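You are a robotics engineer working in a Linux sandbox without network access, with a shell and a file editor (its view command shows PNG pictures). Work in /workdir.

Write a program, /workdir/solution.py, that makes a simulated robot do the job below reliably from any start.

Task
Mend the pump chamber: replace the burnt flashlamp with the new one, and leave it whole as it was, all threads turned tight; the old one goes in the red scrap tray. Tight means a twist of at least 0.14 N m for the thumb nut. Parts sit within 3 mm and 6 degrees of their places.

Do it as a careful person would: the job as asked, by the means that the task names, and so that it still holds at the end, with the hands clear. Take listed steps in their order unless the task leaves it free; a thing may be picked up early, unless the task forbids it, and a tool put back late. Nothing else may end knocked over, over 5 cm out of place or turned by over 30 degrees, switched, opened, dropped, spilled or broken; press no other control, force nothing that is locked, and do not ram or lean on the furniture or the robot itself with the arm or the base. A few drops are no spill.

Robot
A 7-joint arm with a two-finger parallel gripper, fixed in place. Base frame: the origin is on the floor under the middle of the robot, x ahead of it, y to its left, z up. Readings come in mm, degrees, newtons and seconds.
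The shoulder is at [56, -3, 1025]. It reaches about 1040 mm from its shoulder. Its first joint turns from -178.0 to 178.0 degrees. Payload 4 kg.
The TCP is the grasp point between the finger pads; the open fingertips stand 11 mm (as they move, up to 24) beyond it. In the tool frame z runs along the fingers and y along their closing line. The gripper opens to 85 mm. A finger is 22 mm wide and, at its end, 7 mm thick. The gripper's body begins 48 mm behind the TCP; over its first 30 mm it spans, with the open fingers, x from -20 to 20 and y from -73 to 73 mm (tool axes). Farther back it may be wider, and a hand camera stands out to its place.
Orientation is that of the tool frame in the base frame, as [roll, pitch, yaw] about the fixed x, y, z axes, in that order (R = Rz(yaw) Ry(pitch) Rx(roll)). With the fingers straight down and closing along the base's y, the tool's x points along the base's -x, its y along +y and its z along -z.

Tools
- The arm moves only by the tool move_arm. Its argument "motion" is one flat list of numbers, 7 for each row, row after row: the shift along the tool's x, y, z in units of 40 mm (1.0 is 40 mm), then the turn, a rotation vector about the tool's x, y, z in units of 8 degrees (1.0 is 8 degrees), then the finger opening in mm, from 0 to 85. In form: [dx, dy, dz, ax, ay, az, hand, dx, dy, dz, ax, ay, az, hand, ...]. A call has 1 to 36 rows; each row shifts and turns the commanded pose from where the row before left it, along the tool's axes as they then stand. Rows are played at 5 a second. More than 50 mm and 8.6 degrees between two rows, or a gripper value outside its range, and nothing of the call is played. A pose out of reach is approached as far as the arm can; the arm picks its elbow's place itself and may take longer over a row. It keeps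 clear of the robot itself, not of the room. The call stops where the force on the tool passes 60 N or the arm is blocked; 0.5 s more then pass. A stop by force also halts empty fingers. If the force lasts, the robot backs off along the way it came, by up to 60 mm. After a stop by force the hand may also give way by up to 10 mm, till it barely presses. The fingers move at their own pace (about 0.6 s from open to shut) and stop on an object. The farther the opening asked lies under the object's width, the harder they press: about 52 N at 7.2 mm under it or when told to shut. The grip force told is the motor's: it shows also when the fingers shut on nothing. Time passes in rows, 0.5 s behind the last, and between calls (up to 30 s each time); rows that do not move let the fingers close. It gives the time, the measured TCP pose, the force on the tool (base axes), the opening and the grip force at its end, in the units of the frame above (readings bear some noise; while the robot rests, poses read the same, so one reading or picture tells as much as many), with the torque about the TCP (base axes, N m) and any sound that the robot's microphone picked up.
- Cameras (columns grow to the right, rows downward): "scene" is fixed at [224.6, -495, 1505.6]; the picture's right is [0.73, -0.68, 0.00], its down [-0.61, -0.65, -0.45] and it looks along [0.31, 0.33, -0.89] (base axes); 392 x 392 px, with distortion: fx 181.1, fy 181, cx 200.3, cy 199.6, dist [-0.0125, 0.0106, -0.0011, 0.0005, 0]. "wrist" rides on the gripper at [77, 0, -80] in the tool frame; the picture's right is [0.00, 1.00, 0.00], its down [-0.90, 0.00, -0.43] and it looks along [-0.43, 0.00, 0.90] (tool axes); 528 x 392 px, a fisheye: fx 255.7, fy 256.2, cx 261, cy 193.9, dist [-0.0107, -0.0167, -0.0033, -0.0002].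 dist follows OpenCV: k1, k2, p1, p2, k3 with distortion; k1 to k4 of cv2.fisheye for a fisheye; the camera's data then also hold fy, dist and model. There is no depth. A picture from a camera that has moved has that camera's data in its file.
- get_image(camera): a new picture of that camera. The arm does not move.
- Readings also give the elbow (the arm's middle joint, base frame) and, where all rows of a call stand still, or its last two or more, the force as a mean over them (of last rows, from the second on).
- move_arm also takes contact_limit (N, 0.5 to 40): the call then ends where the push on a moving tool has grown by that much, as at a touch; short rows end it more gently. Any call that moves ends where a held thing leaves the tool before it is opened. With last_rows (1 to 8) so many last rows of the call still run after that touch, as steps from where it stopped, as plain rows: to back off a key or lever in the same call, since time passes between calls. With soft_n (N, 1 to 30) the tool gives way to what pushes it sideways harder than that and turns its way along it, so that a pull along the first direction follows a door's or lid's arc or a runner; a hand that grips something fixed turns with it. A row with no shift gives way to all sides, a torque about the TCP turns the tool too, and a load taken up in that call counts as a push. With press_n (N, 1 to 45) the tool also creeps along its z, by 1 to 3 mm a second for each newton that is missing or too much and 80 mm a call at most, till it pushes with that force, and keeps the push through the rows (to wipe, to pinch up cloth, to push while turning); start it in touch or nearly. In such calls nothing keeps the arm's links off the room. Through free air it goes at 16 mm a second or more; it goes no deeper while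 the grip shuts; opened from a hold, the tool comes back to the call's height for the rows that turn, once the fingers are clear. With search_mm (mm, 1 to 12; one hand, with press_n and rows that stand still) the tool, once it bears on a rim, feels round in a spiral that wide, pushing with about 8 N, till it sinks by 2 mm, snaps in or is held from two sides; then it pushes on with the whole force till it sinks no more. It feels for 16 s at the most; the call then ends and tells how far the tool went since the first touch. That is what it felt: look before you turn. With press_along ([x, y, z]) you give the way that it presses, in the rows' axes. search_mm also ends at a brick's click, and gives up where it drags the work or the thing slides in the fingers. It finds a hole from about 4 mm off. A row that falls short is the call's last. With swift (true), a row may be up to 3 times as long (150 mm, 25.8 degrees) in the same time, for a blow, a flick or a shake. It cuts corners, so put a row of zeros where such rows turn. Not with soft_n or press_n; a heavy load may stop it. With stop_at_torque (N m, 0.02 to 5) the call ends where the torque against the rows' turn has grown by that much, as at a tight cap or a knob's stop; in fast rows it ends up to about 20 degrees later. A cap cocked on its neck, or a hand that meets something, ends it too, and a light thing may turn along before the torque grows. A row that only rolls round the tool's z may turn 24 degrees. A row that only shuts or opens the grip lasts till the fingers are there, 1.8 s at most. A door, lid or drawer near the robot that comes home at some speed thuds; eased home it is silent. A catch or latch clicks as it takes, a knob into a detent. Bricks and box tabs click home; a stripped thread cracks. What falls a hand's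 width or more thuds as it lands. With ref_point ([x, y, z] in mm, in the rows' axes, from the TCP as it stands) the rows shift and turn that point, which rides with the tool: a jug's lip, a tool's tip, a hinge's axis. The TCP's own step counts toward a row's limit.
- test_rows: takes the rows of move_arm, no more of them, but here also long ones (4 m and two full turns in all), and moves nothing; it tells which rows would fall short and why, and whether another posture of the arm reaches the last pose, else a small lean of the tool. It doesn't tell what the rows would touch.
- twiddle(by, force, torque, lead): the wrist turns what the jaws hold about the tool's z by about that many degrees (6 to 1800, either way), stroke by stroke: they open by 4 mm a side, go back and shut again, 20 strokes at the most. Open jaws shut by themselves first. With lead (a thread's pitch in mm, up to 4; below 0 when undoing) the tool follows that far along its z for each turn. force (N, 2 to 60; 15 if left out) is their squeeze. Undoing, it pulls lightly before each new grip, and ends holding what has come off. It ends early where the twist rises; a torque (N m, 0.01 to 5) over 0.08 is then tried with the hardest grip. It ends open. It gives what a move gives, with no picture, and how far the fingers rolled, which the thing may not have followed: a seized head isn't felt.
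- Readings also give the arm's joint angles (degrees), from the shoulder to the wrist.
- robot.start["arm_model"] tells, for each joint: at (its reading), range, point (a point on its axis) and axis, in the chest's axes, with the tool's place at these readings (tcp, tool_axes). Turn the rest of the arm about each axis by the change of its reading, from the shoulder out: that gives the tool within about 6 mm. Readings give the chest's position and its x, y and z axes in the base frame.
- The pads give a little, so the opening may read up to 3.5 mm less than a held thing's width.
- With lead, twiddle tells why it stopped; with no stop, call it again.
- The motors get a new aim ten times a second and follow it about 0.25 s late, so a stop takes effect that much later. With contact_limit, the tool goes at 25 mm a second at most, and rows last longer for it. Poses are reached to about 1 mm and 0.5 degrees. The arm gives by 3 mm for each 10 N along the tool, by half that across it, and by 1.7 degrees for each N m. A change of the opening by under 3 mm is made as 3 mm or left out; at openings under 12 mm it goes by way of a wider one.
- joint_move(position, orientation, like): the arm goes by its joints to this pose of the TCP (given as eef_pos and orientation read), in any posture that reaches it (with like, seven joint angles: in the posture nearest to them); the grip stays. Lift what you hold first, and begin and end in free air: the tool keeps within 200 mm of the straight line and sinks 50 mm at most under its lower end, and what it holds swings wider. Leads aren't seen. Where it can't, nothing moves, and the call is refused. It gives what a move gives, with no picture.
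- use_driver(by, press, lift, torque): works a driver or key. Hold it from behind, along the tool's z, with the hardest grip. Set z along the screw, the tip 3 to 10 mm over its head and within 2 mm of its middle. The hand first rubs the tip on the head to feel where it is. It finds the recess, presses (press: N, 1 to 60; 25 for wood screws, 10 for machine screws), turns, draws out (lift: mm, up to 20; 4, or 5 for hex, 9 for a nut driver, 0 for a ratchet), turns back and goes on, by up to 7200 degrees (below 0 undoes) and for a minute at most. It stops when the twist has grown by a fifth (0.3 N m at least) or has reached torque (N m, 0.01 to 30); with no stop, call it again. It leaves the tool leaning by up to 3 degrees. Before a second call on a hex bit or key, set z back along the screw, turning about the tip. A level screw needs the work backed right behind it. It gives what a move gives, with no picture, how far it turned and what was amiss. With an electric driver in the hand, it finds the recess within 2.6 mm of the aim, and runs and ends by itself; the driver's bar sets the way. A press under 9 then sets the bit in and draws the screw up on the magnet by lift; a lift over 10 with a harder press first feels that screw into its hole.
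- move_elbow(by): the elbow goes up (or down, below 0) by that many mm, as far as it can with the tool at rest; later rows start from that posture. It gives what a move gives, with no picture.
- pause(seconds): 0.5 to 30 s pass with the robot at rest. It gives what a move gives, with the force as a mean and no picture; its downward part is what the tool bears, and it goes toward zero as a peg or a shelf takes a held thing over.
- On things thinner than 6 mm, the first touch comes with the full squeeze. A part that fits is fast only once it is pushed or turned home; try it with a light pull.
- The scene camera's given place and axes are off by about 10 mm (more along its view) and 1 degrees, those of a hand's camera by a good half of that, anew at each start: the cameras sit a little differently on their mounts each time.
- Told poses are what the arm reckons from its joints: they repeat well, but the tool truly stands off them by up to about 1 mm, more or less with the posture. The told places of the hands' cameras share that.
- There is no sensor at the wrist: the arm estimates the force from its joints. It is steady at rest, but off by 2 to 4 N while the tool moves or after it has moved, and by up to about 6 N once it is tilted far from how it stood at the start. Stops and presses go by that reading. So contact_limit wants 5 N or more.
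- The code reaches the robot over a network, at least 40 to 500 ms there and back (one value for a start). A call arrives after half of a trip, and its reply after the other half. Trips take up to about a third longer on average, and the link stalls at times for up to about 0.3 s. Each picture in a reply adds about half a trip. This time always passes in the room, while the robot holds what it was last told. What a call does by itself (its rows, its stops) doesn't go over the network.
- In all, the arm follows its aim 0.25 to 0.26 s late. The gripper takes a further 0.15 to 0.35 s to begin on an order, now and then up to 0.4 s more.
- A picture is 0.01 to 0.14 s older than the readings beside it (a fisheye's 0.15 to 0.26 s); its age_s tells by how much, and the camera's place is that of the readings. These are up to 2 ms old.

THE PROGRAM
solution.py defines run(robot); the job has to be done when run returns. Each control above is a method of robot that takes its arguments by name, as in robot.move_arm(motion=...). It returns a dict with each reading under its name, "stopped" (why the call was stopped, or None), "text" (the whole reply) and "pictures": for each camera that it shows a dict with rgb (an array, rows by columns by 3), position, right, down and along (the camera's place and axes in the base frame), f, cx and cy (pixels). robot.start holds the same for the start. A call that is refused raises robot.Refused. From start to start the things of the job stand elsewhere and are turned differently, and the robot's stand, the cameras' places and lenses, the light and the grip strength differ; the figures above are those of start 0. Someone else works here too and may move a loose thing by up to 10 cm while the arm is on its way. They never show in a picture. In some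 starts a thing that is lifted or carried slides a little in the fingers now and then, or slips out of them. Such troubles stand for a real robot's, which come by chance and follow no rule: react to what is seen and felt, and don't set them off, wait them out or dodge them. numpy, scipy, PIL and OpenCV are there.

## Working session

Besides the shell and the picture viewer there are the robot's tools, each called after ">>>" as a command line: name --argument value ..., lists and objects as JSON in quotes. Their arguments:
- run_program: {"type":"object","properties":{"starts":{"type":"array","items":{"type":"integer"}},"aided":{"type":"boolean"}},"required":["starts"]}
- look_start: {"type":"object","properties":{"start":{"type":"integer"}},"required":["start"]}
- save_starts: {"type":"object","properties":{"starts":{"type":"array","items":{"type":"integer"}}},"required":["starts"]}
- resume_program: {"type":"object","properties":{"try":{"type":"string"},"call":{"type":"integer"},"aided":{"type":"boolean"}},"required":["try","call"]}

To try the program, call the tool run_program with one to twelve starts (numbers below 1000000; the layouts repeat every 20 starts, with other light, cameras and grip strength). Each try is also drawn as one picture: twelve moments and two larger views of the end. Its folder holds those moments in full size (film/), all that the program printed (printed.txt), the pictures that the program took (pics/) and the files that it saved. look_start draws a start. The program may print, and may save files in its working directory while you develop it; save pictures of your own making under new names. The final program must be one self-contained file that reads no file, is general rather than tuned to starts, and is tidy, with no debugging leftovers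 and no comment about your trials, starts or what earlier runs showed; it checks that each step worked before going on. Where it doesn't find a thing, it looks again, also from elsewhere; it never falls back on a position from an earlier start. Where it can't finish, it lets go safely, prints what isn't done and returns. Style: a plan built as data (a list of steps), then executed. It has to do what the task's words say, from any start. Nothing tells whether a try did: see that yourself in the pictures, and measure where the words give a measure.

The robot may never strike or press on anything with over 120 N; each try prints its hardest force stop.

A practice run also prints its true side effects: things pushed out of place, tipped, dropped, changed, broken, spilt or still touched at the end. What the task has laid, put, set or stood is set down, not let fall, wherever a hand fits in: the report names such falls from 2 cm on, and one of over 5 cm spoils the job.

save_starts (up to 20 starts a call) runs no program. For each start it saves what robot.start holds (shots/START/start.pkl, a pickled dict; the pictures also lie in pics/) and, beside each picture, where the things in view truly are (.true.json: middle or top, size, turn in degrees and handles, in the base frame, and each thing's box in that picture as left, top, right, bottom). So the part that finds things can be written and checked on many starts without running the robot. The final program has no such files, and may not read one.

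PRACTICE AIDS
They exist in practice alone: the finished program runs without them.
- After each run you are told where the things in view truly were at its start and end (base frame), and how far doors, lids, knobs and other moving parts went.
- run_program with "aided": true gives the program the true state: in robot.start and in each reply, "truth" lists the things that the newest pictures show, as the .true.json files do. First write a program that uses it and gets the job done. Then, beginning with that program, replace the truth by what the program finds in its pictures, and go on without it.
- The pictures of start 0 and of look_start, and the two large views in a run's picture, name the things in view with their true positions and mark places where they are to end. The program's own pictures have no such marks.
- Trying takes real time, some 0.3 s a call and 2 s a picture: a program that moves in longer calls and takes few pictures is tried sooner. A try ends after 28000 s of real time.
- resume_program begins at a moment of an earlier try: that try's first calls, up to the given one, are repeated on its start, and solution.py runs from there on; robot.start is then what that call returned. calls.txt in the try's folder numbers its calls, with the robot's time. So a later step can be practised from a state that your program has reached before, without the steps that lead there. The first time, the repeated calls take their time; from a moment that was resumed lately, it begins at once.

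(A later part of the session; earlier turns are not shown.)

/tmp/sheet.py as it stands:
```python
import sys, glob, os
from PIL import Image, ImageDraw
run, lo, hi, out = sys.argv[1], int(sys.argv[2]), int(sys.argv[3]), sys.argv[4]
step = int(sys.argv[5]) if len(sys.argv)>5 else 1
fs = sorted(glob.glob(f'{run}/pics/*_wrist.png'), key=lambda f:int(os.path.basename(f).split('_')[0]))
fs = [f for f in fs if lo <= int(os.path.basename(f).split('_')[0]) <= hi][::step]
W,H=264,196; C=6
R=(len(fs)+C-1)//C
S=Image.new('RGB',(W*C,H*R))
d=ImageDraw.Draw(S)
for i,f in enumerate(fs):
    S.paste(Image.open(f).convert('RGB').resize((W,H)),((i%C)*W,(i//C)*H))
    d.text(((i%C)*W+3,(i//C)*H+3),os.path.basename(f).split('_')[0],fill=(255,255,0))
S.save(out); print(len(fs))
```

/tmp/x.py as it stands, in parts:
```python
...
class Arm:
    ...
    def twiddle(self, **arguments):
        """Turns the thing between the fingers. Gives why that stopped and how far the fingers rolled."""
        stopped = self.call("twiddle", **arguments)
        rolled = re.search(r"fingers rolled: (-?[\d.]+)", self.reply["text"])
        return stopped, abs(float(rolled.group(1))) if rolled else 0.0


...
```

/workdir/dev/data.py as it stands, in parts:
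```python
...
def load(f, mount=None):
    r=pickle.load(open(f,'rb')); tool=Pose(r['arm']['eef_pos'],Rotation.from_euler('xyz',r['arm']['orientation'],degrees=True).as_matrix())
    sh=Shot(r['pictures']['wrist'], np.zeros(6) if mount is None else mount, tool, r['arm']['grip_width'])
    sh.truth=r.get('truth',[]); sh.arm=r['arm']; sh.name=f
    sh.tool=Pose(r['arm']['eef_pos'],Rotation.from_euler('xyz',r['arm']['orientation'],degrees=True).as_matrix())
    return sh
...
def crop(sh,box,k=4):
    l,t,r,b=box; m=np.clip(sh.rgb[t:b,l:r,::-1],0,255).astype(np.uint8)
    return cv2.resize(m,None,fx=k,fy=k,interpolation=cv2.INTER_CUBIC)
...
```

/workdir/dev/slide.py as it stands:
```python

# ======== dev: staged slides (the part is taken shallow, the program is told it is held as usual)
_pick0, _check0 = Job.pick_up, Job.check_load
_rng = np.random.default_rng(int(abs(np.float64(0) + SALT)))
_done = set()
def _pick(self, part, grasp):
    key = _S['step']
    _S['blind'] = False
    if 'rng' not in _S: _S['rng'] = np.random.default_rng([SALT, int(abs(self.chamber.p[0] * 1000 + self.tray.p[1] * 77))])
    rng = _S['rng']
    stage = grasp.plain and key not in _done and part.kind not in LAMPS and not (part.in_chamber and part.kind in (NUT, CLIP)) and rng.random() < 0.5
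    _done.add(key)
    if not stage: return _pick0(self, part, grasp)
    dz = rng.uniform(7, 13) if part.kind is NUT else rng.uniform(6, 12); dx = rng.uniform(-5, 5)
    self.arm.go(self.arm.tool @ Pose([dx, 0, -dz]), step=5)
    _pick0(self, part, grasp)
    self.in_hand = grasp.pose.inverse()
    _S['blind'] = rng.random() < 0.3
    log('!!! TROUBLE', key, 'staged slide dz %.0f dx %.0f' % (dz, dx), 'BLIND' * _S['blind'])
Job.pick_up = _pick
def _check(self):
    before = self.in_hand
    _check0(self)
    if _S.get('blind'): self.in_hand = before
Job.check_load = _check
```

View /tmp/s500b.png

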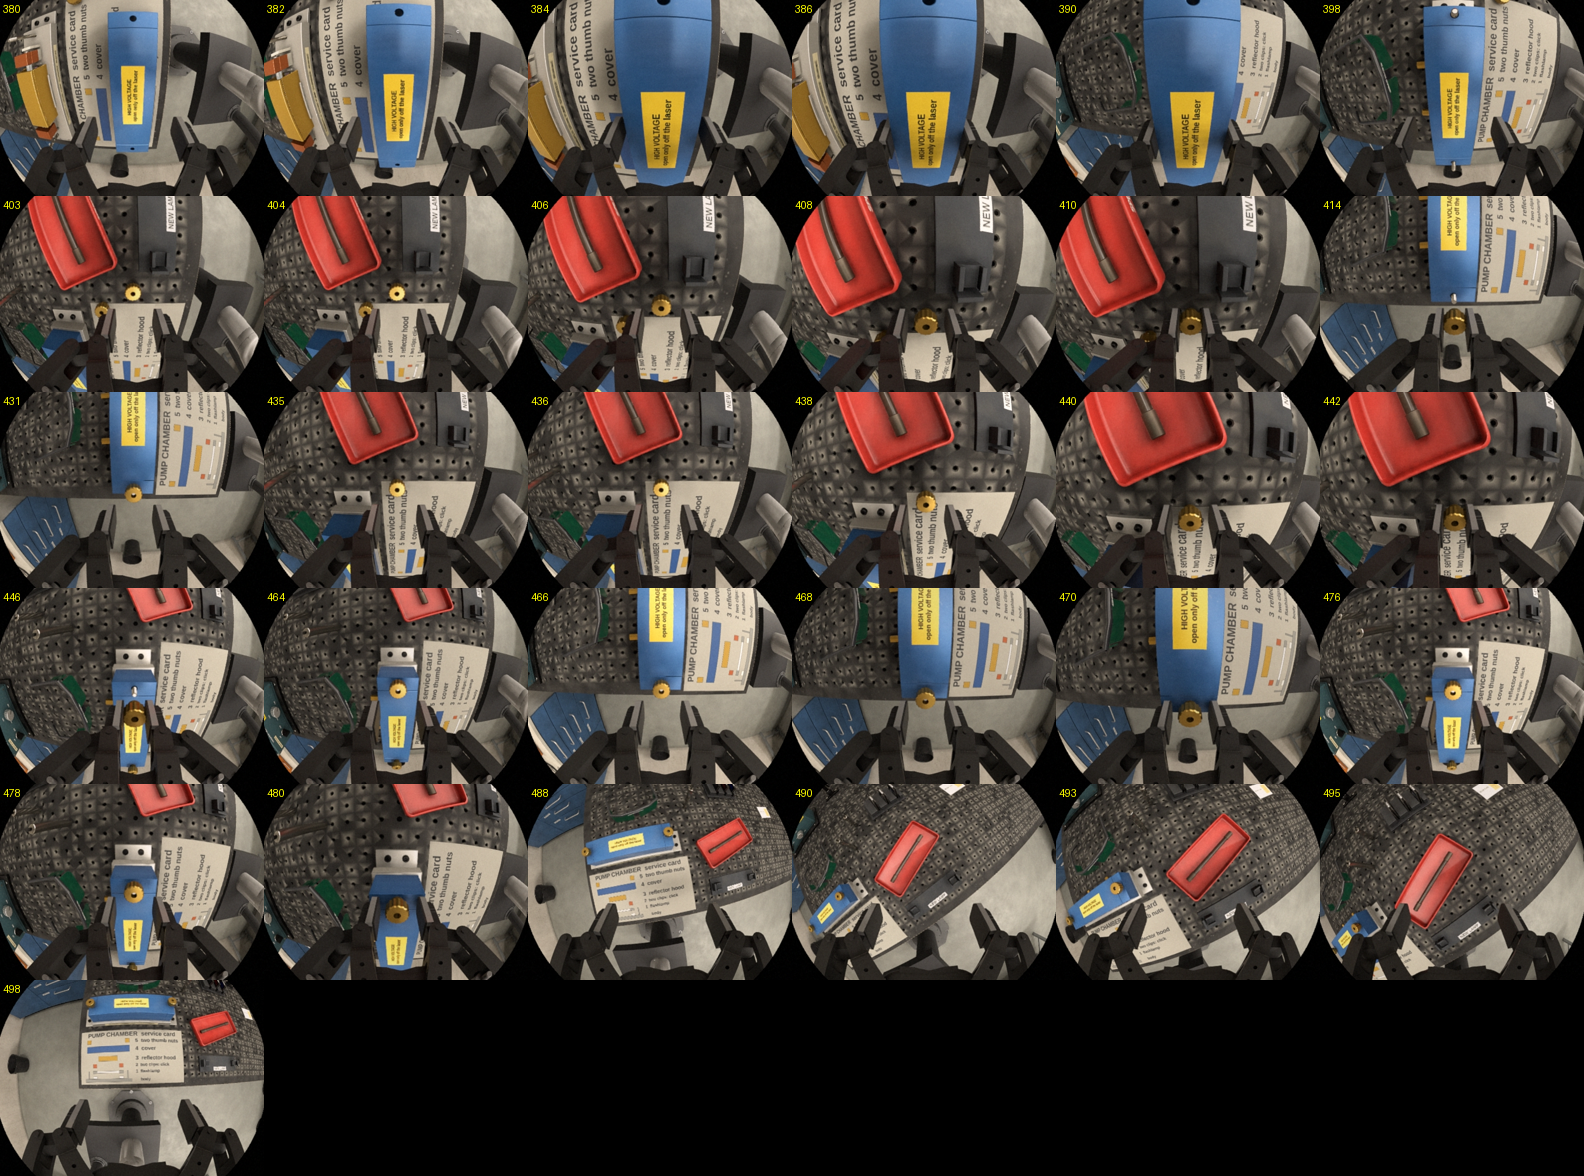

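```bash
cd /workdir && cp solution.py dev/solution_v8_clean.py && cat dev/build.sh && ls dev && cat > solution.py <<'EOF'
def show(tag, r):
    print("=====", tag, r["stopped"])
    print("\n".join(l for l in r["text"].splitlines() if not l.startswith(("chest", "elbow", "truth")))[:900])
    for t in r.get("truth") or []:
        if "nut" in str(t.get("name", t)):
            print("   truth", t)

def run(robot):
    show("start", robot.start)
    for k in range(8):
        r = robot.twiddle(by=1800, force=30, lead=1, torque=0.3)
        show(k, r)
        g = robot.get_image(camera="wrist")
        for t in g.get("truth") or []:
            if "nut" in str(t):
                print("   truth", str(t)[:200])
EOF
```

```text
#!/bin/bash
# build.sh [dev | inject DROPS SALT]
cd /workdir/dev
cat head.py eye.py job.py > ../solution.py
cp ../solution.py sol.py
[ -n "$1" ] && cat probe.py >> ../solution.py
[ "$1" = inject ] && { echo "DROPS, SALT = $2, $3" >> ../solution.py; cat inject.py >> ../solution.py; }
[ "$1" = place ] && { echo "SCENES = $2" >> ../solution.py; cat place.py >> ../solution.py; }
[ "$1" = slide ] && { echo "SALT = $2" >> ../solution.py; cat slide.py >> ../solution.py; }
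python -m py_compile ../solution.py && wc -l ../solution.py; rm -rf ../__pycache__
a1.py
base.py
bench.py
build.sh
c1.py
c10.py
c2.py
c3.py
c4.py
c5.py
c6.py
c7.py
c8.py
c9.py
cal.pkl
cases.py
d1.py
d2.py
d3.py
d4.py
d5.py
d6.py
d7.py
data.py
drop.py
e1.py
e2.py
e3.py
e4.py
e5.py
e6.py
e7.py
e8.py
eye.py
eye_v1.py
eye_v2.py
eye_v5.py
eye_v7.py
eye_v8.py
f1.py
f2.py
f3.py
f4.py
f5.py
f6.py
g1.py
g2.py
g3.pkl
g3.py
head.py
inject.py
job.py
job_v1.py
job_v2.py
job_v3.py
job_v4.py
job_v5.py
job_v6.py
job_v7.py
job_v8.py
lay.py
mont.py
place.py
probe.py
slide.py
slips.py
sm.sh
sol.py
sol_v4.py
sol_v5.py
solution_v8_clean.py
t.py
t1.py
t2.py
t3.py
t4.py
t459.py
t463.py
t5.py
t6.py
t7.py
t8.py
twist.py
u1.py
u2.py
u3.py
u4.py
u5.py
u6.py
v1.py
v2.py
v3.py
v4.py
v5.py
v6.py
v7.py
v8.py
ver.py
ver2.py
vis.py
w1.py
w2.py
```

>>> resume_program --try "040_start500" --call 390 --aided true

```text
start 500: the program ran to its end; ended at 1318 s after 16 calls; force stops 0; side effects: none; picture: runs/041_start500/film.png
truly, at the start (base frame, mm): new flashlamp middle [416.0, -298.0, 926.0], turned -89.0 degrees; chamber cover middle [560.0, -10.0, 950.0], turned -90.0 degrees; thumb nut middle [560.0, 89.0, 984.0], turned -90.0 degrees; thumb nut middle [560.0, -109.0, 984.0], turned -90.0 degrees; red scrap tray top [541.0, -300.0, 904.0], turned -69.0 degrees; laser safety glasses middle [722.0, -30.0, 925.0], turned -80.0 degrees; lamp rest middle [416.0, -298.0, 914.0], turned -89.0 degrees; long steel post middle [670.0, -190.0, 952.0], turned -90.0 degrees
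truly, at the end (base frame, mm): chamber cover middle [560.0, -10.0, 950.0], turned -90.0 degrees; thumb nut middle [560.0, 89.0, 984.0], turned -149.0 degrees; burnt flashlamp middle [541.0, -299.0, 910.0], turned -69.0 degrees; red scrap tray top [541.0, -300.0, 904.0], turned -69.0 degrees; laser safety glasses middle [722.0, -30.0, 925.0], turned -80.0 degrees; long steel post middle [670.0, -190.0, 952.0], turned -90.0 degrees; laser power knob middle [914.0, -10.0, 955.0], turned to 135.0 degrees (shut 0.0, open 270.0); short steel post middle [740.0, -230.0, 940.0], turned -90.0 degrees; scrap tray middle [541.0, -300.0, 911.0], turned -69.0 degrees; lamp rest middle [414.0, -298.0, 914.0], turned -88.0 degrees
truly, parts that move: laser power knob turns from 0 (shut) to 270 (open) degrees: 135 at the start, 135 to 135 on the way, 135 at the end; laser switch turns from 0 (shut) to 90 (open) degrees: 0 at the start, 0 to 0 on the way, 0 at the end; filter wheel turns from 0 (shut) to 270 (open) degrees: 0 at the start, 0 to 0 on the way, 0 at the end
aw': -146.0, 'tilt': 0, 'foot_top_z': [974.0, 995.0]}
   truth {'name': 'thumb nut', 'centre': [490.0, -156.0, 911.0], 'size': [22.0, 22.0, 21.0], 'yaw': 80.0, 'tilt': 0, 'foot_top_z': [901.0, 922.0]}
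   truth {'name': 'thumb nut', 'centre': [560.0, 89.0, 984.0], 'size': [22.0, 22.0, 21.0], 'yaw': -146.0, 'tilt': 0, 'foot_top_z': [974.0, 995.0]}
   truth {'name': 'thumb nut', 'centre': [490.0, -156.0, 911.0], 'size': [22.0, 22.0, 21.0], 'yaw': 80.0, 'tilt': 0, 'foot_top_z': [901.0, 922.0]}
===== 6 the twist at the wrist rose to the torque asked for
clock: 1283.3
eef_pos: [559.5, 88.6, 999.6]
orientation: [-180.0, 0.1, -16.5]
contact_force: [0.5, -0.2, 0.8]
mean force: [0.51, -0.14, 0.77]
torque: [-0.1, 0.08, 0.07]
grip_width: 32.0
grasp_force: 0.1
joint angles: [15.7, 29.1, 9.6, 76.5, -4.9, 75.0, -22.5]
fingers rolled: 261.0
strokes: 4
stopped: the twist at the wrist rose to the torque asked for
   truth {'name': 'thumb nut', 'centre': [560.0, 89.0, 984.0], 'size': [22.0, 22.0, 21.0], 'yaw': -147.0, 'tilt': 0, 'foot_top_z': [974.0, 995.0]}
   truth {'name': 'thumb nut', 'centre': [490.0, -156.0, 911.0], 'size': [22.0, 22.0, 21.0], 'yaw': 80.0, 'tilt': 0, 'foot_top_z': [901.0, 922.0]}
   truth {'name': 'thumb nut', 'centre': [560.0, 89.0, 984.0], 'size': [22.0, 22.0, 21.0], 'yaw': -147.0, 'tilt': 0, 'foot_top_z': [974.0, 995.0]}
   truth {'name': 'thumb nut', 'centre': [490.0, -156.0, 911.0], 'size': [22.0, 22.0, 21.0], 'yaw': 80.0, 'tilt': 0, 'foot_top_z': [901.0, 922.0]}
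===== 7 the twist at the wrist rose to the torque asked for
clock: 1317.8
eef_pos: [559.4, 88.7, 999.3]
orientation: [-180.0, 0.4, -18.0]
contact_force: [-0.2, 0.7, 2.2]
mean force: [-0.33, 0.66, 2.14]
torque: [-0.22, 0.0, 0.01]
grip_width: 32.0
grasp_force: 0.0
joint angles: [15.8, 29.3, 10.0, 76.2, -5.2, 75.3, -23.7]
fingers rolled: 172.0
strokes: 5
stopped: the twist at the wrist rose to the torque asked for
   truth {'name': 'thumb nut', 'centre': [560.0, 89.0, 984.0], 'size': [22.0, 22.0, 21.0], 'yaw': -149.0, 'tilt': 0, 'foot_top_z': [974.0, 995.0]}
   truth {'name': 'thumb nut', 'centre': [490.0, -156.0, 911.0], 'size': [22.0, 22.0, 21.0], 'yaw': 80.0, 'tilt': 0, 'foot_top_z': [901.0, 922.0]}
   truth {'name': 'thumb nut', 'centre': [560.0, 89.0, 984.0], 'size': [22.0, 22.0, 21.0], 'yaw': -149.0, 'tilt': 0, 'foot_top_z': [974.0, 995.0]}
   truth {'name': 'thumb nut', 'centre': [490.0, -156.0, 911.0], 'size': [22.0, 22.0, 21.0], 'yaw': 80.0, 'tilt': 0, 'foot_top_z': [901.0, 922.0]}
```

```bash
cd /workdir && grep -v "490.0, -156" runs/041_start500/printed.txt | grep -E "=====|eef_pos|rolled|strokes|heard|yaw" | awk '!(/truth/ && prev==$0){print} {prev=$0}' | cut -c1-170; cat dev/twist.py | head -60
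```

```text
===== start stopped in row 13: the force on the tool changed by as much as was asked; the commanded pose now lies on the row's line, as far along as the tool got
eef_pos: [560.0, 89.2, 1007.3]
   truth {'name': 'thumb nut', 'centre': [560.0, 89.0, 990.0], 'size': [22.0, 22.0, 21.0], 'yaw': -129.0, 'tilt': 0, 'foot_top_z': [980.0, 1001.0]}
===== 0 None
eef_pos: [560.6, 88.7, 1004.4]
fingers rolled: 820.0
strokes: 6
   truth {'name': 'thumb nut', 'centre': [560.0, 89.0, 988.0], 'size': [22.0, 22.0, 21.0], 'yaw': 128.0, 'tilt': 0, 'foot_top_z': [978.0, 999.0]}
===== 1 None
eef_pos: [559.2, 88.9, 1002.6]
fingers rolled: 720.0
strokes: 5
   truth {'name': 'thumb nut', 'centre': [560.0, 89.0, 986.0], 'size': [22.0, 22.0, 21.0], 'yaw': 127.0, 'tilt': 0, 'foot_top_z': [976.0, 997.0]}
===== 2 the twist at the wrist rose to the torque asked for
eef_pos: [560.3, 88.5, 1000.9]
fingers rolled: 604.0
strokes: 6
   truth {'name': 'thumb nut', 'centre': [560.0, 89.0, 984.0], 'size': [22.0, 22.0, 21.0], 'yaw': -139.0, 'tilt': 0, 'foot_top_z': [974.0, 995.0]}
===== 3 the twist at the wrist rose to the torque asked for
eef_pos: [560.5, 88.6, 1000.8]
fingers rolled: 333.0
strokes: 9
   truth {'name': 'thumb nut', 'centre': [560.0, 89.0, 984.0], 'size': [22.0, 22.0, 21.0], 'yaw': -143.0, 'tilt': 0, 'foot_top_z': [974.0, 995.0]}
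===== 4 the twist at the wrist rose to the torque asked for
eef_pos: [559.9, 88.5, 1000.4]
fingers rolled: 237.0
strokes: 7
   truth {'name': 'thumb nut', 'centre': [560.0, 89.0, 984.0], 'size': [22.0, 22.0, 21.0], 'yaw': -145.0, 'tilt': 0, 'foot_top_z': [974.0, 995.0]}
===== 5 the twist at the wrist rose to the torque asked for
eef_pos: [559.8, 88.9, 1000.3]
fingers rolled: 21.0
strokes: 2
   truth {'name': 'thumb nut', 'centre': [560.0, 89.0, 984.0], 'size': [22.0, 22.0, 21.0], 'yaw': -146.0, 'tilt': 0, 'foot_top_z': [974.0, 995.0]}
===== 6 the twist at the wrist rose to the torque asked for
eef_pos: [559.5, 88.6, 999.6]
fingers rolled: 261.0
strokes: 4
   truth {'name': 'thumb nut', 'centre': [560.0, 89.0, 984.0], 'size': [22.0, 22.0, 21.0], 'yaw': -147.0, 'tilt': 0, 'foot_top_z': [974.0, 995.0]}
===== 7 the twist at the wrist rose to the torque asked for
eef_pos: [559.4, 88.7, 999.3]
fingers rolled: 172.0
strokes: 5
   truth {'name': 'thumb nut', 'centre': [560.0, 89.0, 984.0], 'size': [22.0, 22.0, 21.0], 'yaw': -149.0, 'tilt': 0, 'foot_top_z': [974.0, 995.0]}


# ======== dev: how much further each nut goes under the hardest grip after the job
def measure_twist(job, part):
    arm = job.arm; aim = part.seat @ part.kind.plain_grasp().pose
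    job.travel(aim.raised(40), 36); arm.go(aim, step=5); arm.line_up(aim)
    arm.set_fingers(0); out = ['grip %.0f' % arm.reply['grasp_force']]
    for k in (0, 8, 16, 16):
        arm.play([np.array([0, 0, 0, 0, 0, k / 4 / 8])] * 4 + [np.zeros(6)] * 3)
        truth = arm.robot.get_image(camera='wrist')['truth']
        yaw = [t['yaw'] for t in truth if t['name'] == 'thumb nut' and np.linalg.norm(np.array(t['centre']) - part.seat.p) < 9]
        out.append('%s' % ('%.0f' % yaw[0] if yaw else '?'))
    log('TWIST', part.name, ' '.join(out))
    arm.set_fingers(36); arm.go(arm.tool.raised(40), step=10)
PLAN[-1:-1] = [('measure', measure_twist, 'left nut'), ('measure', measure_twist, 'right nut')]
```

```bash
cd /workdir && cp dev/solution_v8_clean.py solution.py && md5sum solution.py && cat dev/slips.py | head -40; for s in 492 493 494 495 496 497 498 499 500 501 502 503; do echo "$s: $(ls runs/040_start$s/pics | grep -c wrist.png) pics; twiddles $(grep -c twiddle runs/040_start$s/calls.txt)"; done
```

```text
760bfeaef78f1589eab3176643e49951  solution.py
import glob,re,ast,numpy as np
N={'nut':'thumb nut','clip':'contact clip','hood':'reflector hood','cover':'chamber cover','newlamp':'new flashlamp','burntlamp':'burnt flashlamp'}
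for d in sorted(glob.glob('/workdir/runs/0[1-9][0-9]_start*')):
    try: L=open(d+'/log.txt').read().split('\n')
    except: continue
    if int(d.split('/')[-1][:3])<14: continue
    for i,l in enumerate(L):
        if l.startswith('!!! TROUBLE') and ('slipped out' in l or 'no longer' in l):
            step=l.split()[2]; name=[v for k,v in N.items() if step.endswith(k)][0]
            m=[x for x in L[max(0,i-12):i] if re.search(r'\d \[.*F \[',x)]
            p=np.array(re.search(r'\[([^\]]*)\]',m[-1]).group(1).split(),float)
            F=max(float(re.search(r' w [\d.]+ ([\d.]+)',x).group(1)) for x in m)
            t=None
            for x in L[i+1:i+60]:
                if x.strip().startswith("truth ('"+name):
                    t=ast.literal_eval(x.strip()[6:]); break
            print(d[14:],step,m[-1].split()[0][-22:],'F%.0f'%F,'z%.0f'%p[2],t and 'd=%.0f z%.0f tilt %s'%(np.hypot(*(np.array(t[1])-p)[:2]),t[1][2],t[3]))
492: 163 pics; twiddles 14
493: 129 pics; twiddles 15
494: 130 pics; twiddles 14
495: 130 pics; twiddles 15
496: 129 pics; twiddles 14
497: 142 pics; twiddles 14
498: 130 pics; twiddles 14
499: 133 pics; twiddles 15
500: 151 pics; twiddles 16
501: 131 pics; twiddles 14
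502: 130 pics; twiddles 14
503: 129 pics; twiddles 14
```

View /tmp/s500a.png

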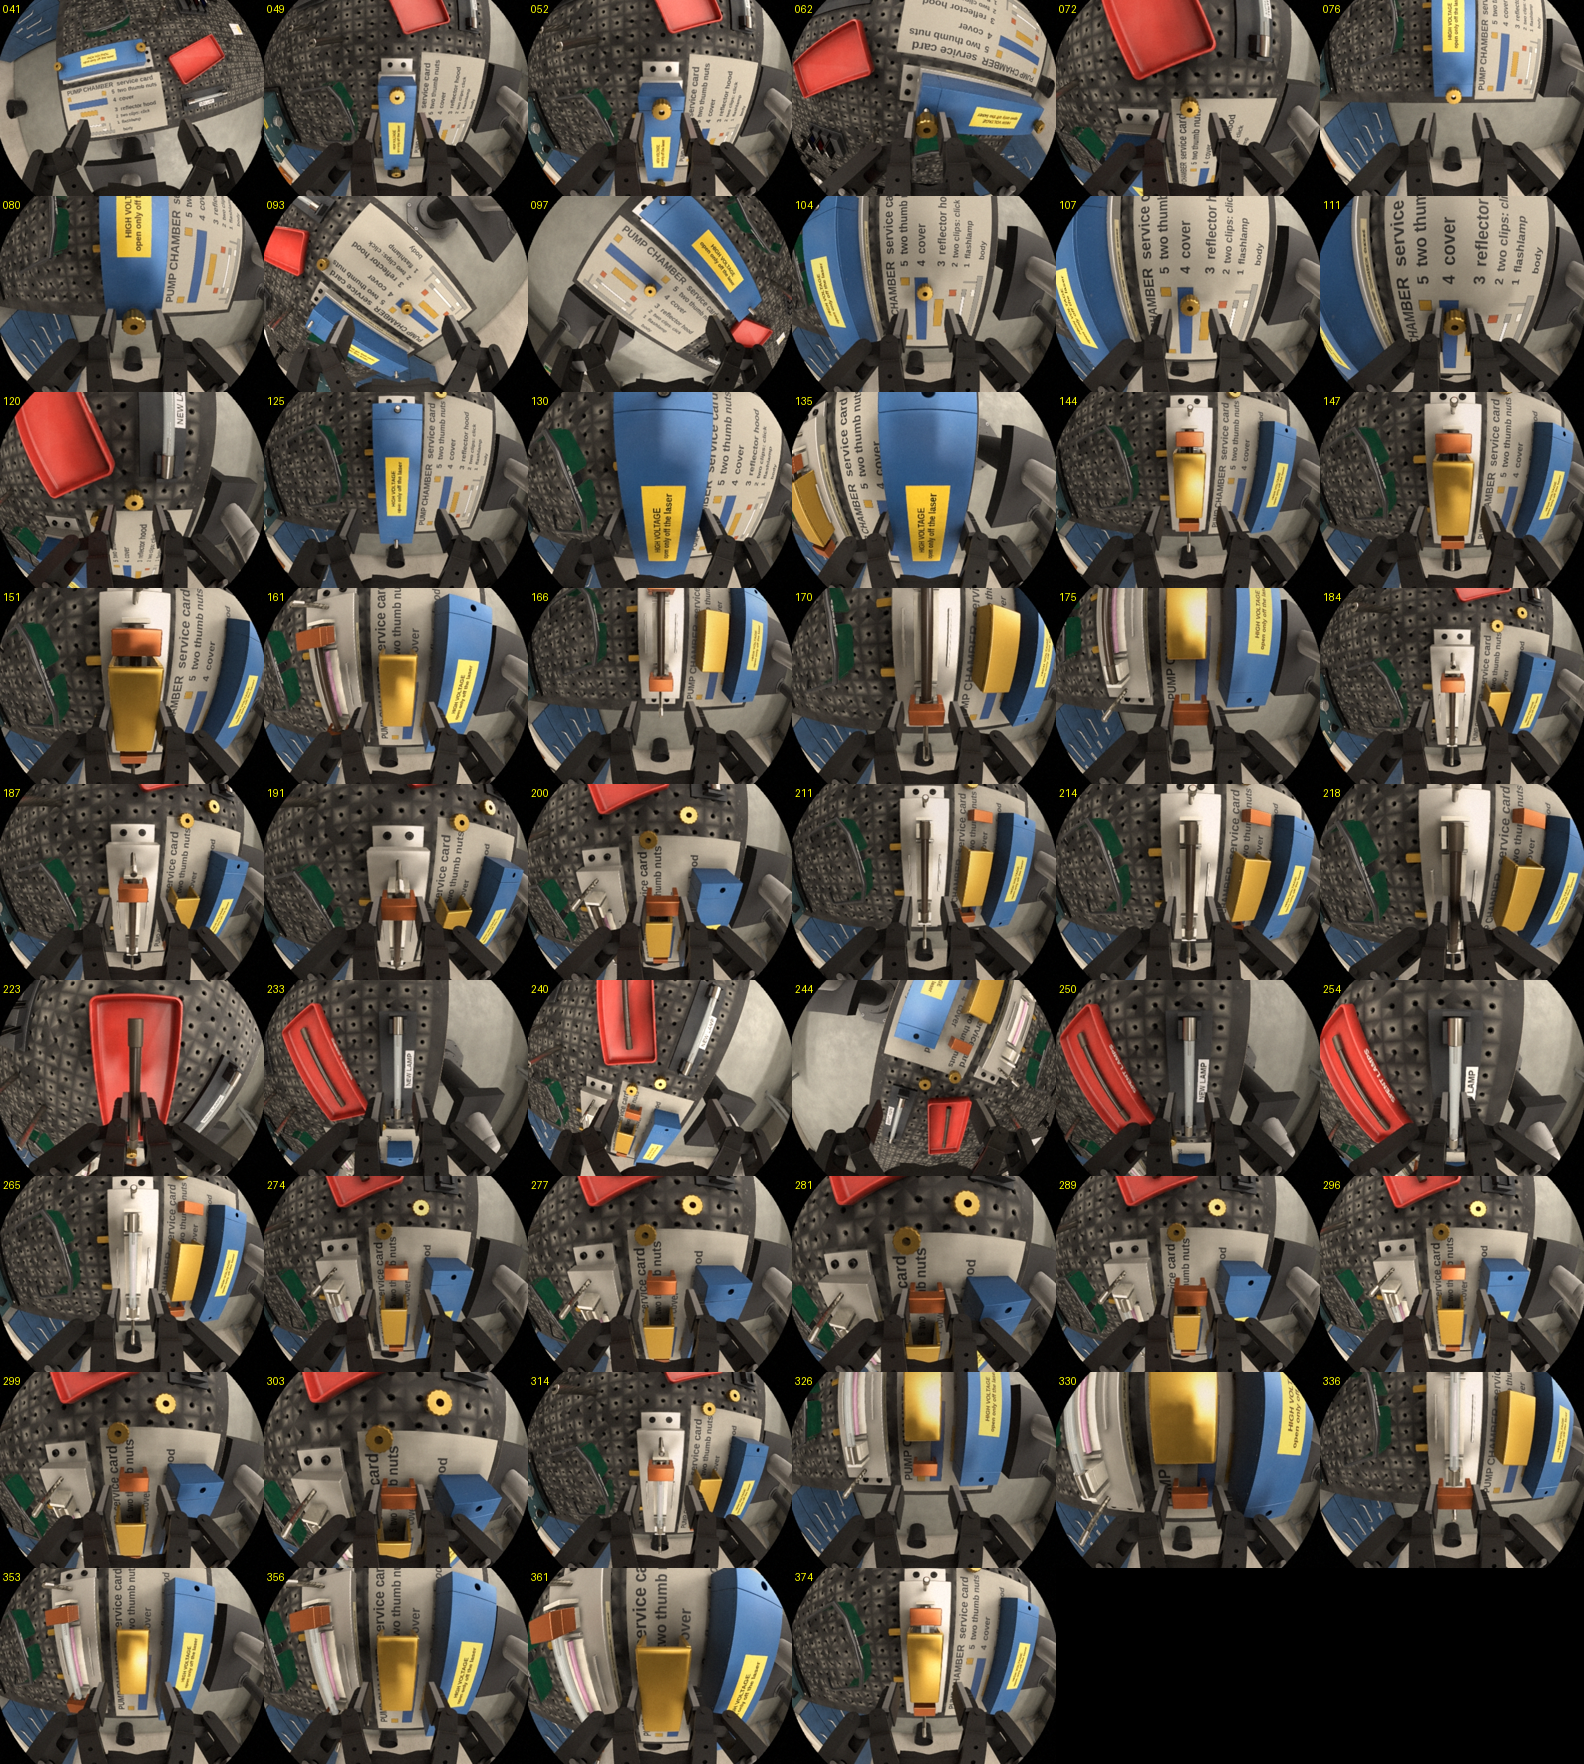

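```bash
cd /workdir && cat > /tmp/events.py <<'EOF'
# list the places where a try's call sequence departs from the plain one: groups of pictures taken with rolls 90 deg apart
import glob, json, os, sys, numpy as np
for run in sys.argv[1:]:
    fs = sorted(glob.glob(f'{run}/pics/*_wrist.json'), key=lambda f:int(os.path.basename(f).split('_')[0]))
    ns=[int(os.path.basename(f).split('_')[0]) for f in fs]
    J=[json.load(open(f)) for f in fs]
    yaw=np.array([np.degrees(np.arctan2(j['right'][1],j['right'][0])) for j in J])
    d=(np.diff(yaw)+180)%360-180
    ev=[ns[i] for i in range(len(d)-2) if ns[i]>45 and all(abs(abs(x)-90)<8 for x in d[i:i+3])]
    g=[e for k,e in enumerate(ev) if k==0 or e-ev[k-1]>30]
    print(run[-3:], len(fs), 'searches begin at', g)
EOF
python3 /tmp/events.py runs/039_start4* runs/040_start*
```

```text
480 137 searches begin at []
481 138 searches begin at [173]
482 129 searches begin at []
483 160 searches begin at [297, 379]
484 130 searches begin at []
485 131 searches begin at []
486 129 searches begin at []
487 178 searches begin at [133, 292]
488 130 searches begin at []
489 132 searches begin at []
490 131 searches begin at []
491 151 searches begin at [266, 348]
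492 163 searches begin at [153, 193, 224]
493 129 searches begin at []
494 130 searches begin at []
495 130 searches begin at []
496 129 searches begin at []
497 142 searches begin at [267]
498 130 searches begin at []
499 133 searches begin at []
500 151 searches begin at [93, 237]
501 131 searches begin at []
502 130 searches begin at []
503 129 searches begin at []
```

```bash
cd /workdir && python3 /tmp/sheet.py runs/040_start492 140 260 /tmp/a.png 2; python3 /tmp/sheet.py runs/040_start497 250 300 /tmp/b.png 2; python3 /tmp/sheet.py runs/039_start481 160 200 /tmp/c.png 2; python3 - <<'EOF'
from PIL import Image
ims=[Image.open(f'/tmp/{n}.png') for n in 'abc']
S=Image.new('RGB',(ims[0].width,sum(i.height+12 for i in ims)),(255,255,255)); y=0
for i in ims: S.paste(i,(0,y)); y+=i.height+12
S.save('/tmp/abc.png'); print(S.size)
EOF
python3 - <<'EOF'
import difflib
def seq(r): return [l.split()[3][0] if l.split()[3]!='twiddle' else 'T' for l in open(f'/workdir/runs/{r}/calls.txt')]
base=seq('040_start493')
for r in ['039_start480','039_start489','039_start490','040_start499','040_start501','040_start502']:
    s=seq(r)
    print(r,[(j1,j2,''.join(s[j1:j2])) for t,i1,i2,j1,j2 in difflib.SequenceMatcher(None,base,s,autojunk=False).get_opcodes() if t!='equal' and (j2-j1)-(i2-i1)>=3])
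EOF
```

```text
20
8
8
(1584, 1604)
039_start480 [(220, 263, 'mmmgmmmmmmgmmmmgmmmmmgmmmmmmmmmggmgmgmgmmmg'), (297, 302, 'gmmmm'), (389, 392, 'mmm')]
039_start489 [(191, 208, 'mmmmgmmmmmmgmmmgm')]
039_start490 [(258, 263, 'gmmmm'), (266, 277, 'mmmmmmmmgmm'), (372, 375, 'mmm')]
040_start499 [(257, 262, 'gmmmm'), (265, 290, 'mmmmmmgmmmmmmgmmmmmmmmgmm'), (388, 391, 'mmm')]
040_start501 [(261, 272, 'mmmmmmmmgmm')]
040_start502 [(285, 291, 'mmmmgm')]
```

View /tmp/abc.png

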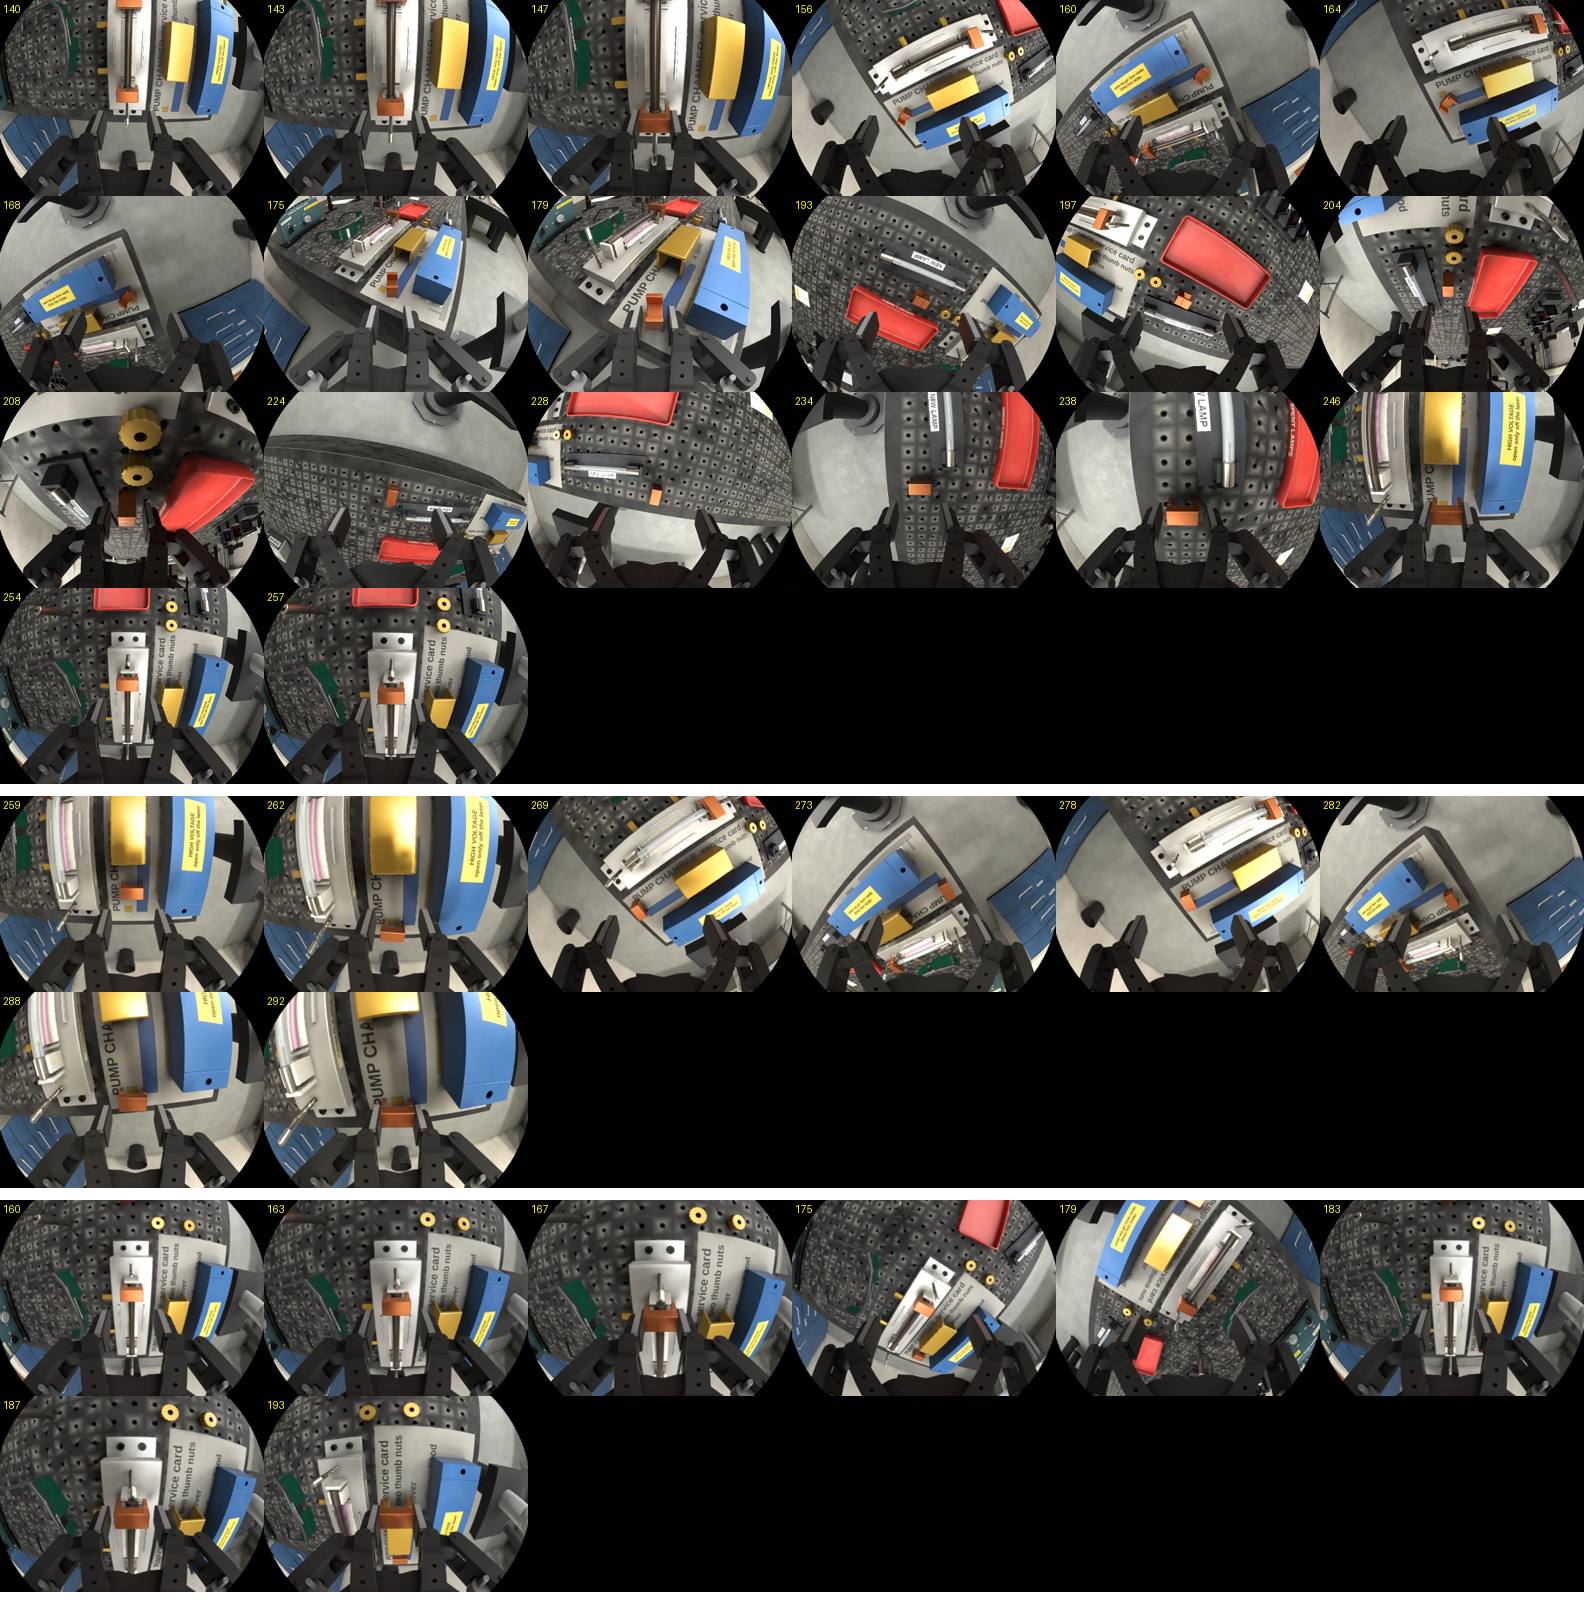

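```bash
cd /workdir && cat > /tmp/inner.py <<'EOF'
import glob, json, os, numpy as np
from PIL import Image, ImageDraw
runs=sorted(glob.glob('runs/039_start4*'))+sorted(glob.glob('runs/040_start*'))
W,H=130,330
S=Image.new('RGB',(W*12,H*4)); d=ImageDraw.Draw(S)
for k,run in enumerate(runs):
    fs=sorted(glob.glob(f'{run}/pics/*_wrist.json'), key=lambda f:int(os.path.basename(f).split('_')[0]))
    J=[json.load(open(f)) for f in fs]
    P=np.array([j['position'] for j in J]); n=[int(os.path.basename(f).split('_')[0]) for f in fs]
    i0=[i for i in range(len(n)) if n[i]>45][0]
    cx=P[i0,0]; cy=P[i0,1]+77+99           # first picture over the right nut
    over=[i for i in range(i0,len(n)) if abs(P[i,0]-cx)<4]
    clip=[i for i in over if abs(P[i,1]-(cy+65-77))<5 and abs(P[i,2]-(954+21+50+80))<6][-1]
    hood=[i for i in over if i>clip and abs(P[i,1]-(cy-77))<5 and abs(P[i,2]-(946+23+50+80))<4][0]
    for r,i in enumerate((clip,hood)):
        im=Image.open(fs[i].replace('.json','.png')).convert('RGB').crop((261-W//2,0,261+W//2,H))
        x,y=(k%12)*W,(2*(k//12)+r)*H
        S.paste(im,(x,y)); d.text((x+2,y+2),f'{run[-3:]}:{n[i]}',fill=(255,255,0))
S.save('/tmp/inner.png')
EOF
python3 /tmp/inner.py
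```

```text
Traceback (most recent call last):
  File "/tmp/inner.py", line 13, in <module>
    clip=[i for i in over if abs(P[i,1]-(cy+65-77))<5 and abs(P[i,2]-(954+21+50+80))<6][-1]
         ~~~~~~~~~~~~~~~~~~~~~~~~~~~~~~~~~~~~~~~~~~~~~~~~~~~~~~~~~~~~~~~~~~~~~~~~~~~~~~^^^^
IndexError: list index out of range
```

View /tmp/inner.png

```text
The path /tmp/inner.png does not exist. Please provide a valid path.
```

```bash
cd /workdir && python3 - <<'EOF'
import glob, json, os, numpy as np
run='runs/040_start493'
fs=sorted(glob.glob(f'{run}/pics/*_wrist.json'), key=lambda f:int(os.path.basename(f).split('_')[0]))
for f in fs:
    n=int(os.path.basename(f).split('_')[0])
    if 40<n<60 or 215<n<330: print(n, np.round(json.load(open(f))['position']))
EOF
```

```text
41 [ 468. -172. 1255.]
43 [ 472. -404. 1257.]
48 [ 559. -286. 1148.]
49 [ 559. -286. 1148.]
51 [ 560. -286. 1111.]
54 [ 560. -286. 1083.]
221 [ 560. -188. 1101.]
225 [ 560.  -32. 1101.]
231 [ 468. -318. 1080.]
232 [ 468. -318. 1080.]
234 [ 468. -319. 1046.]
236 [ 468. -319. 1017.]
238 [ 468. -319. 1017.]
242 [ 560. -253. 1087.]
251 [ 560. -252. 1106.]
263 [ 477. -247. 1081.]
264 [ 477. -247. 1081.]
266 [ 476. -246. 1046.]
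268 [ 476. -246. 1018.]
270 [ 476. -246. 1018.]
274 [ 560. -122. 1088.]
283 [ 559. -123. 1106.]
295 [ 478. -176. 1092.]
296 [ 478. -176. 1092.]
298 [ 479. -174. 1058.]
300 [ 478. -176. 1025.]
302 [ 478. -176. 1025.]
306 [ 560. -188. 1106.]
314 [ 559. -188. 1100.]
319 [ 404. -186. 1101.]
320 [ 404. -186. 1101.]
322 [ 404. -187. 1066.]
324 [ 403. -187. 1023.]
326 [ 403. -187. 1023.]
```

```bash
cd /workdir && sed -i 's/i0=\[i for i in range(len(n)) if n\[i\]>45\]\[0\]/i0=[i for i in range(len(n)) if n[i]>45 and P[i,2]<1090][0]/' /tmp/inner.py && python3 /tmp/inner.py
```

```text
(no output)
```

View /tmp/inner.png

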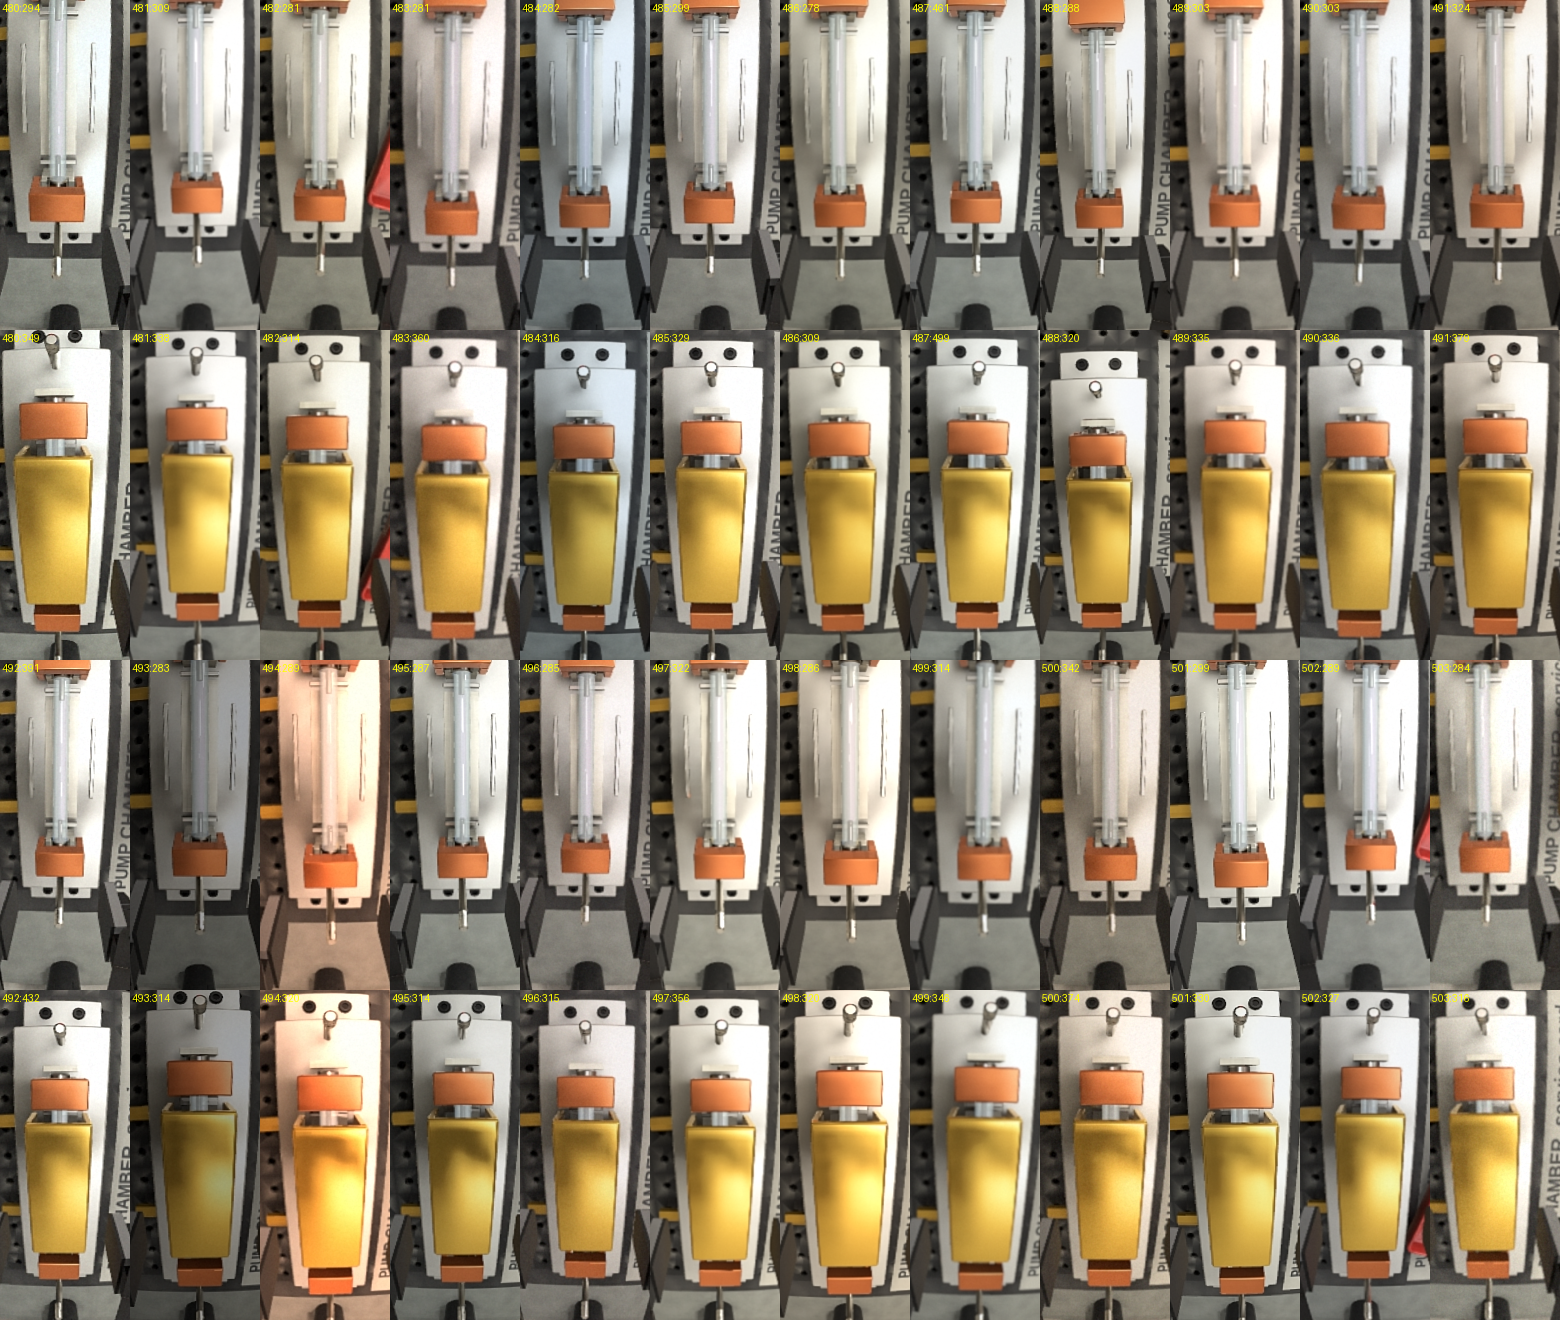

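```bash
cd /workdir && cmp solution.py runs/040_start503/solution.py && cmp solution.py runs/039_start480/solution.py && echo same && python3 -c "import ast;ast.parse(open('solution.py').read());print('parses')" && grep -nE "truth|open\(|pickle|np\.load|imread|print\(" solution.py; sed -n 1,25p solution.py
```

```text
same
parses
1769:            print(f"Stopped, as {trouble}. Not done:", "; ".join(words.format(n) for words, _, n in PLAN[index:]))
1771:    print("The flashlamp is replaced, the chamber is whole and the burnt lamp lies in the scrap tray.")
"""Replaces the flashlamp of a pump chamber.

The hand camera is first calibrated on the chamber itself. Each thing is then found by laying its outline on the
pictures, the chamber is taken apart and put together again in the order of PLAN, and each step is checked by sight,
touch or sound, and tried afresh if it went wrong. Lengths are in mm, angles in degrees, forces in N.
"""
import functools
import itertools
import re
from dataclasses import dataclass, replace
from typing import Callable

import cv2
import numpy as np
from scipy import ndimage
from scipy.spatial import ConvexHull
from scipy.spatial.transform import Rotation


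# ------------------------------------------------------------------------------------------------------ geometry

UP = np.array([0.0, 0.0, 1.0])
DOWN = np.diag([-1.0, 1.0, -1.0])       # the tool's axes when it points straight down
QUARTER_TURNS = Rotation.create_group("O").as_matrix().round()
```

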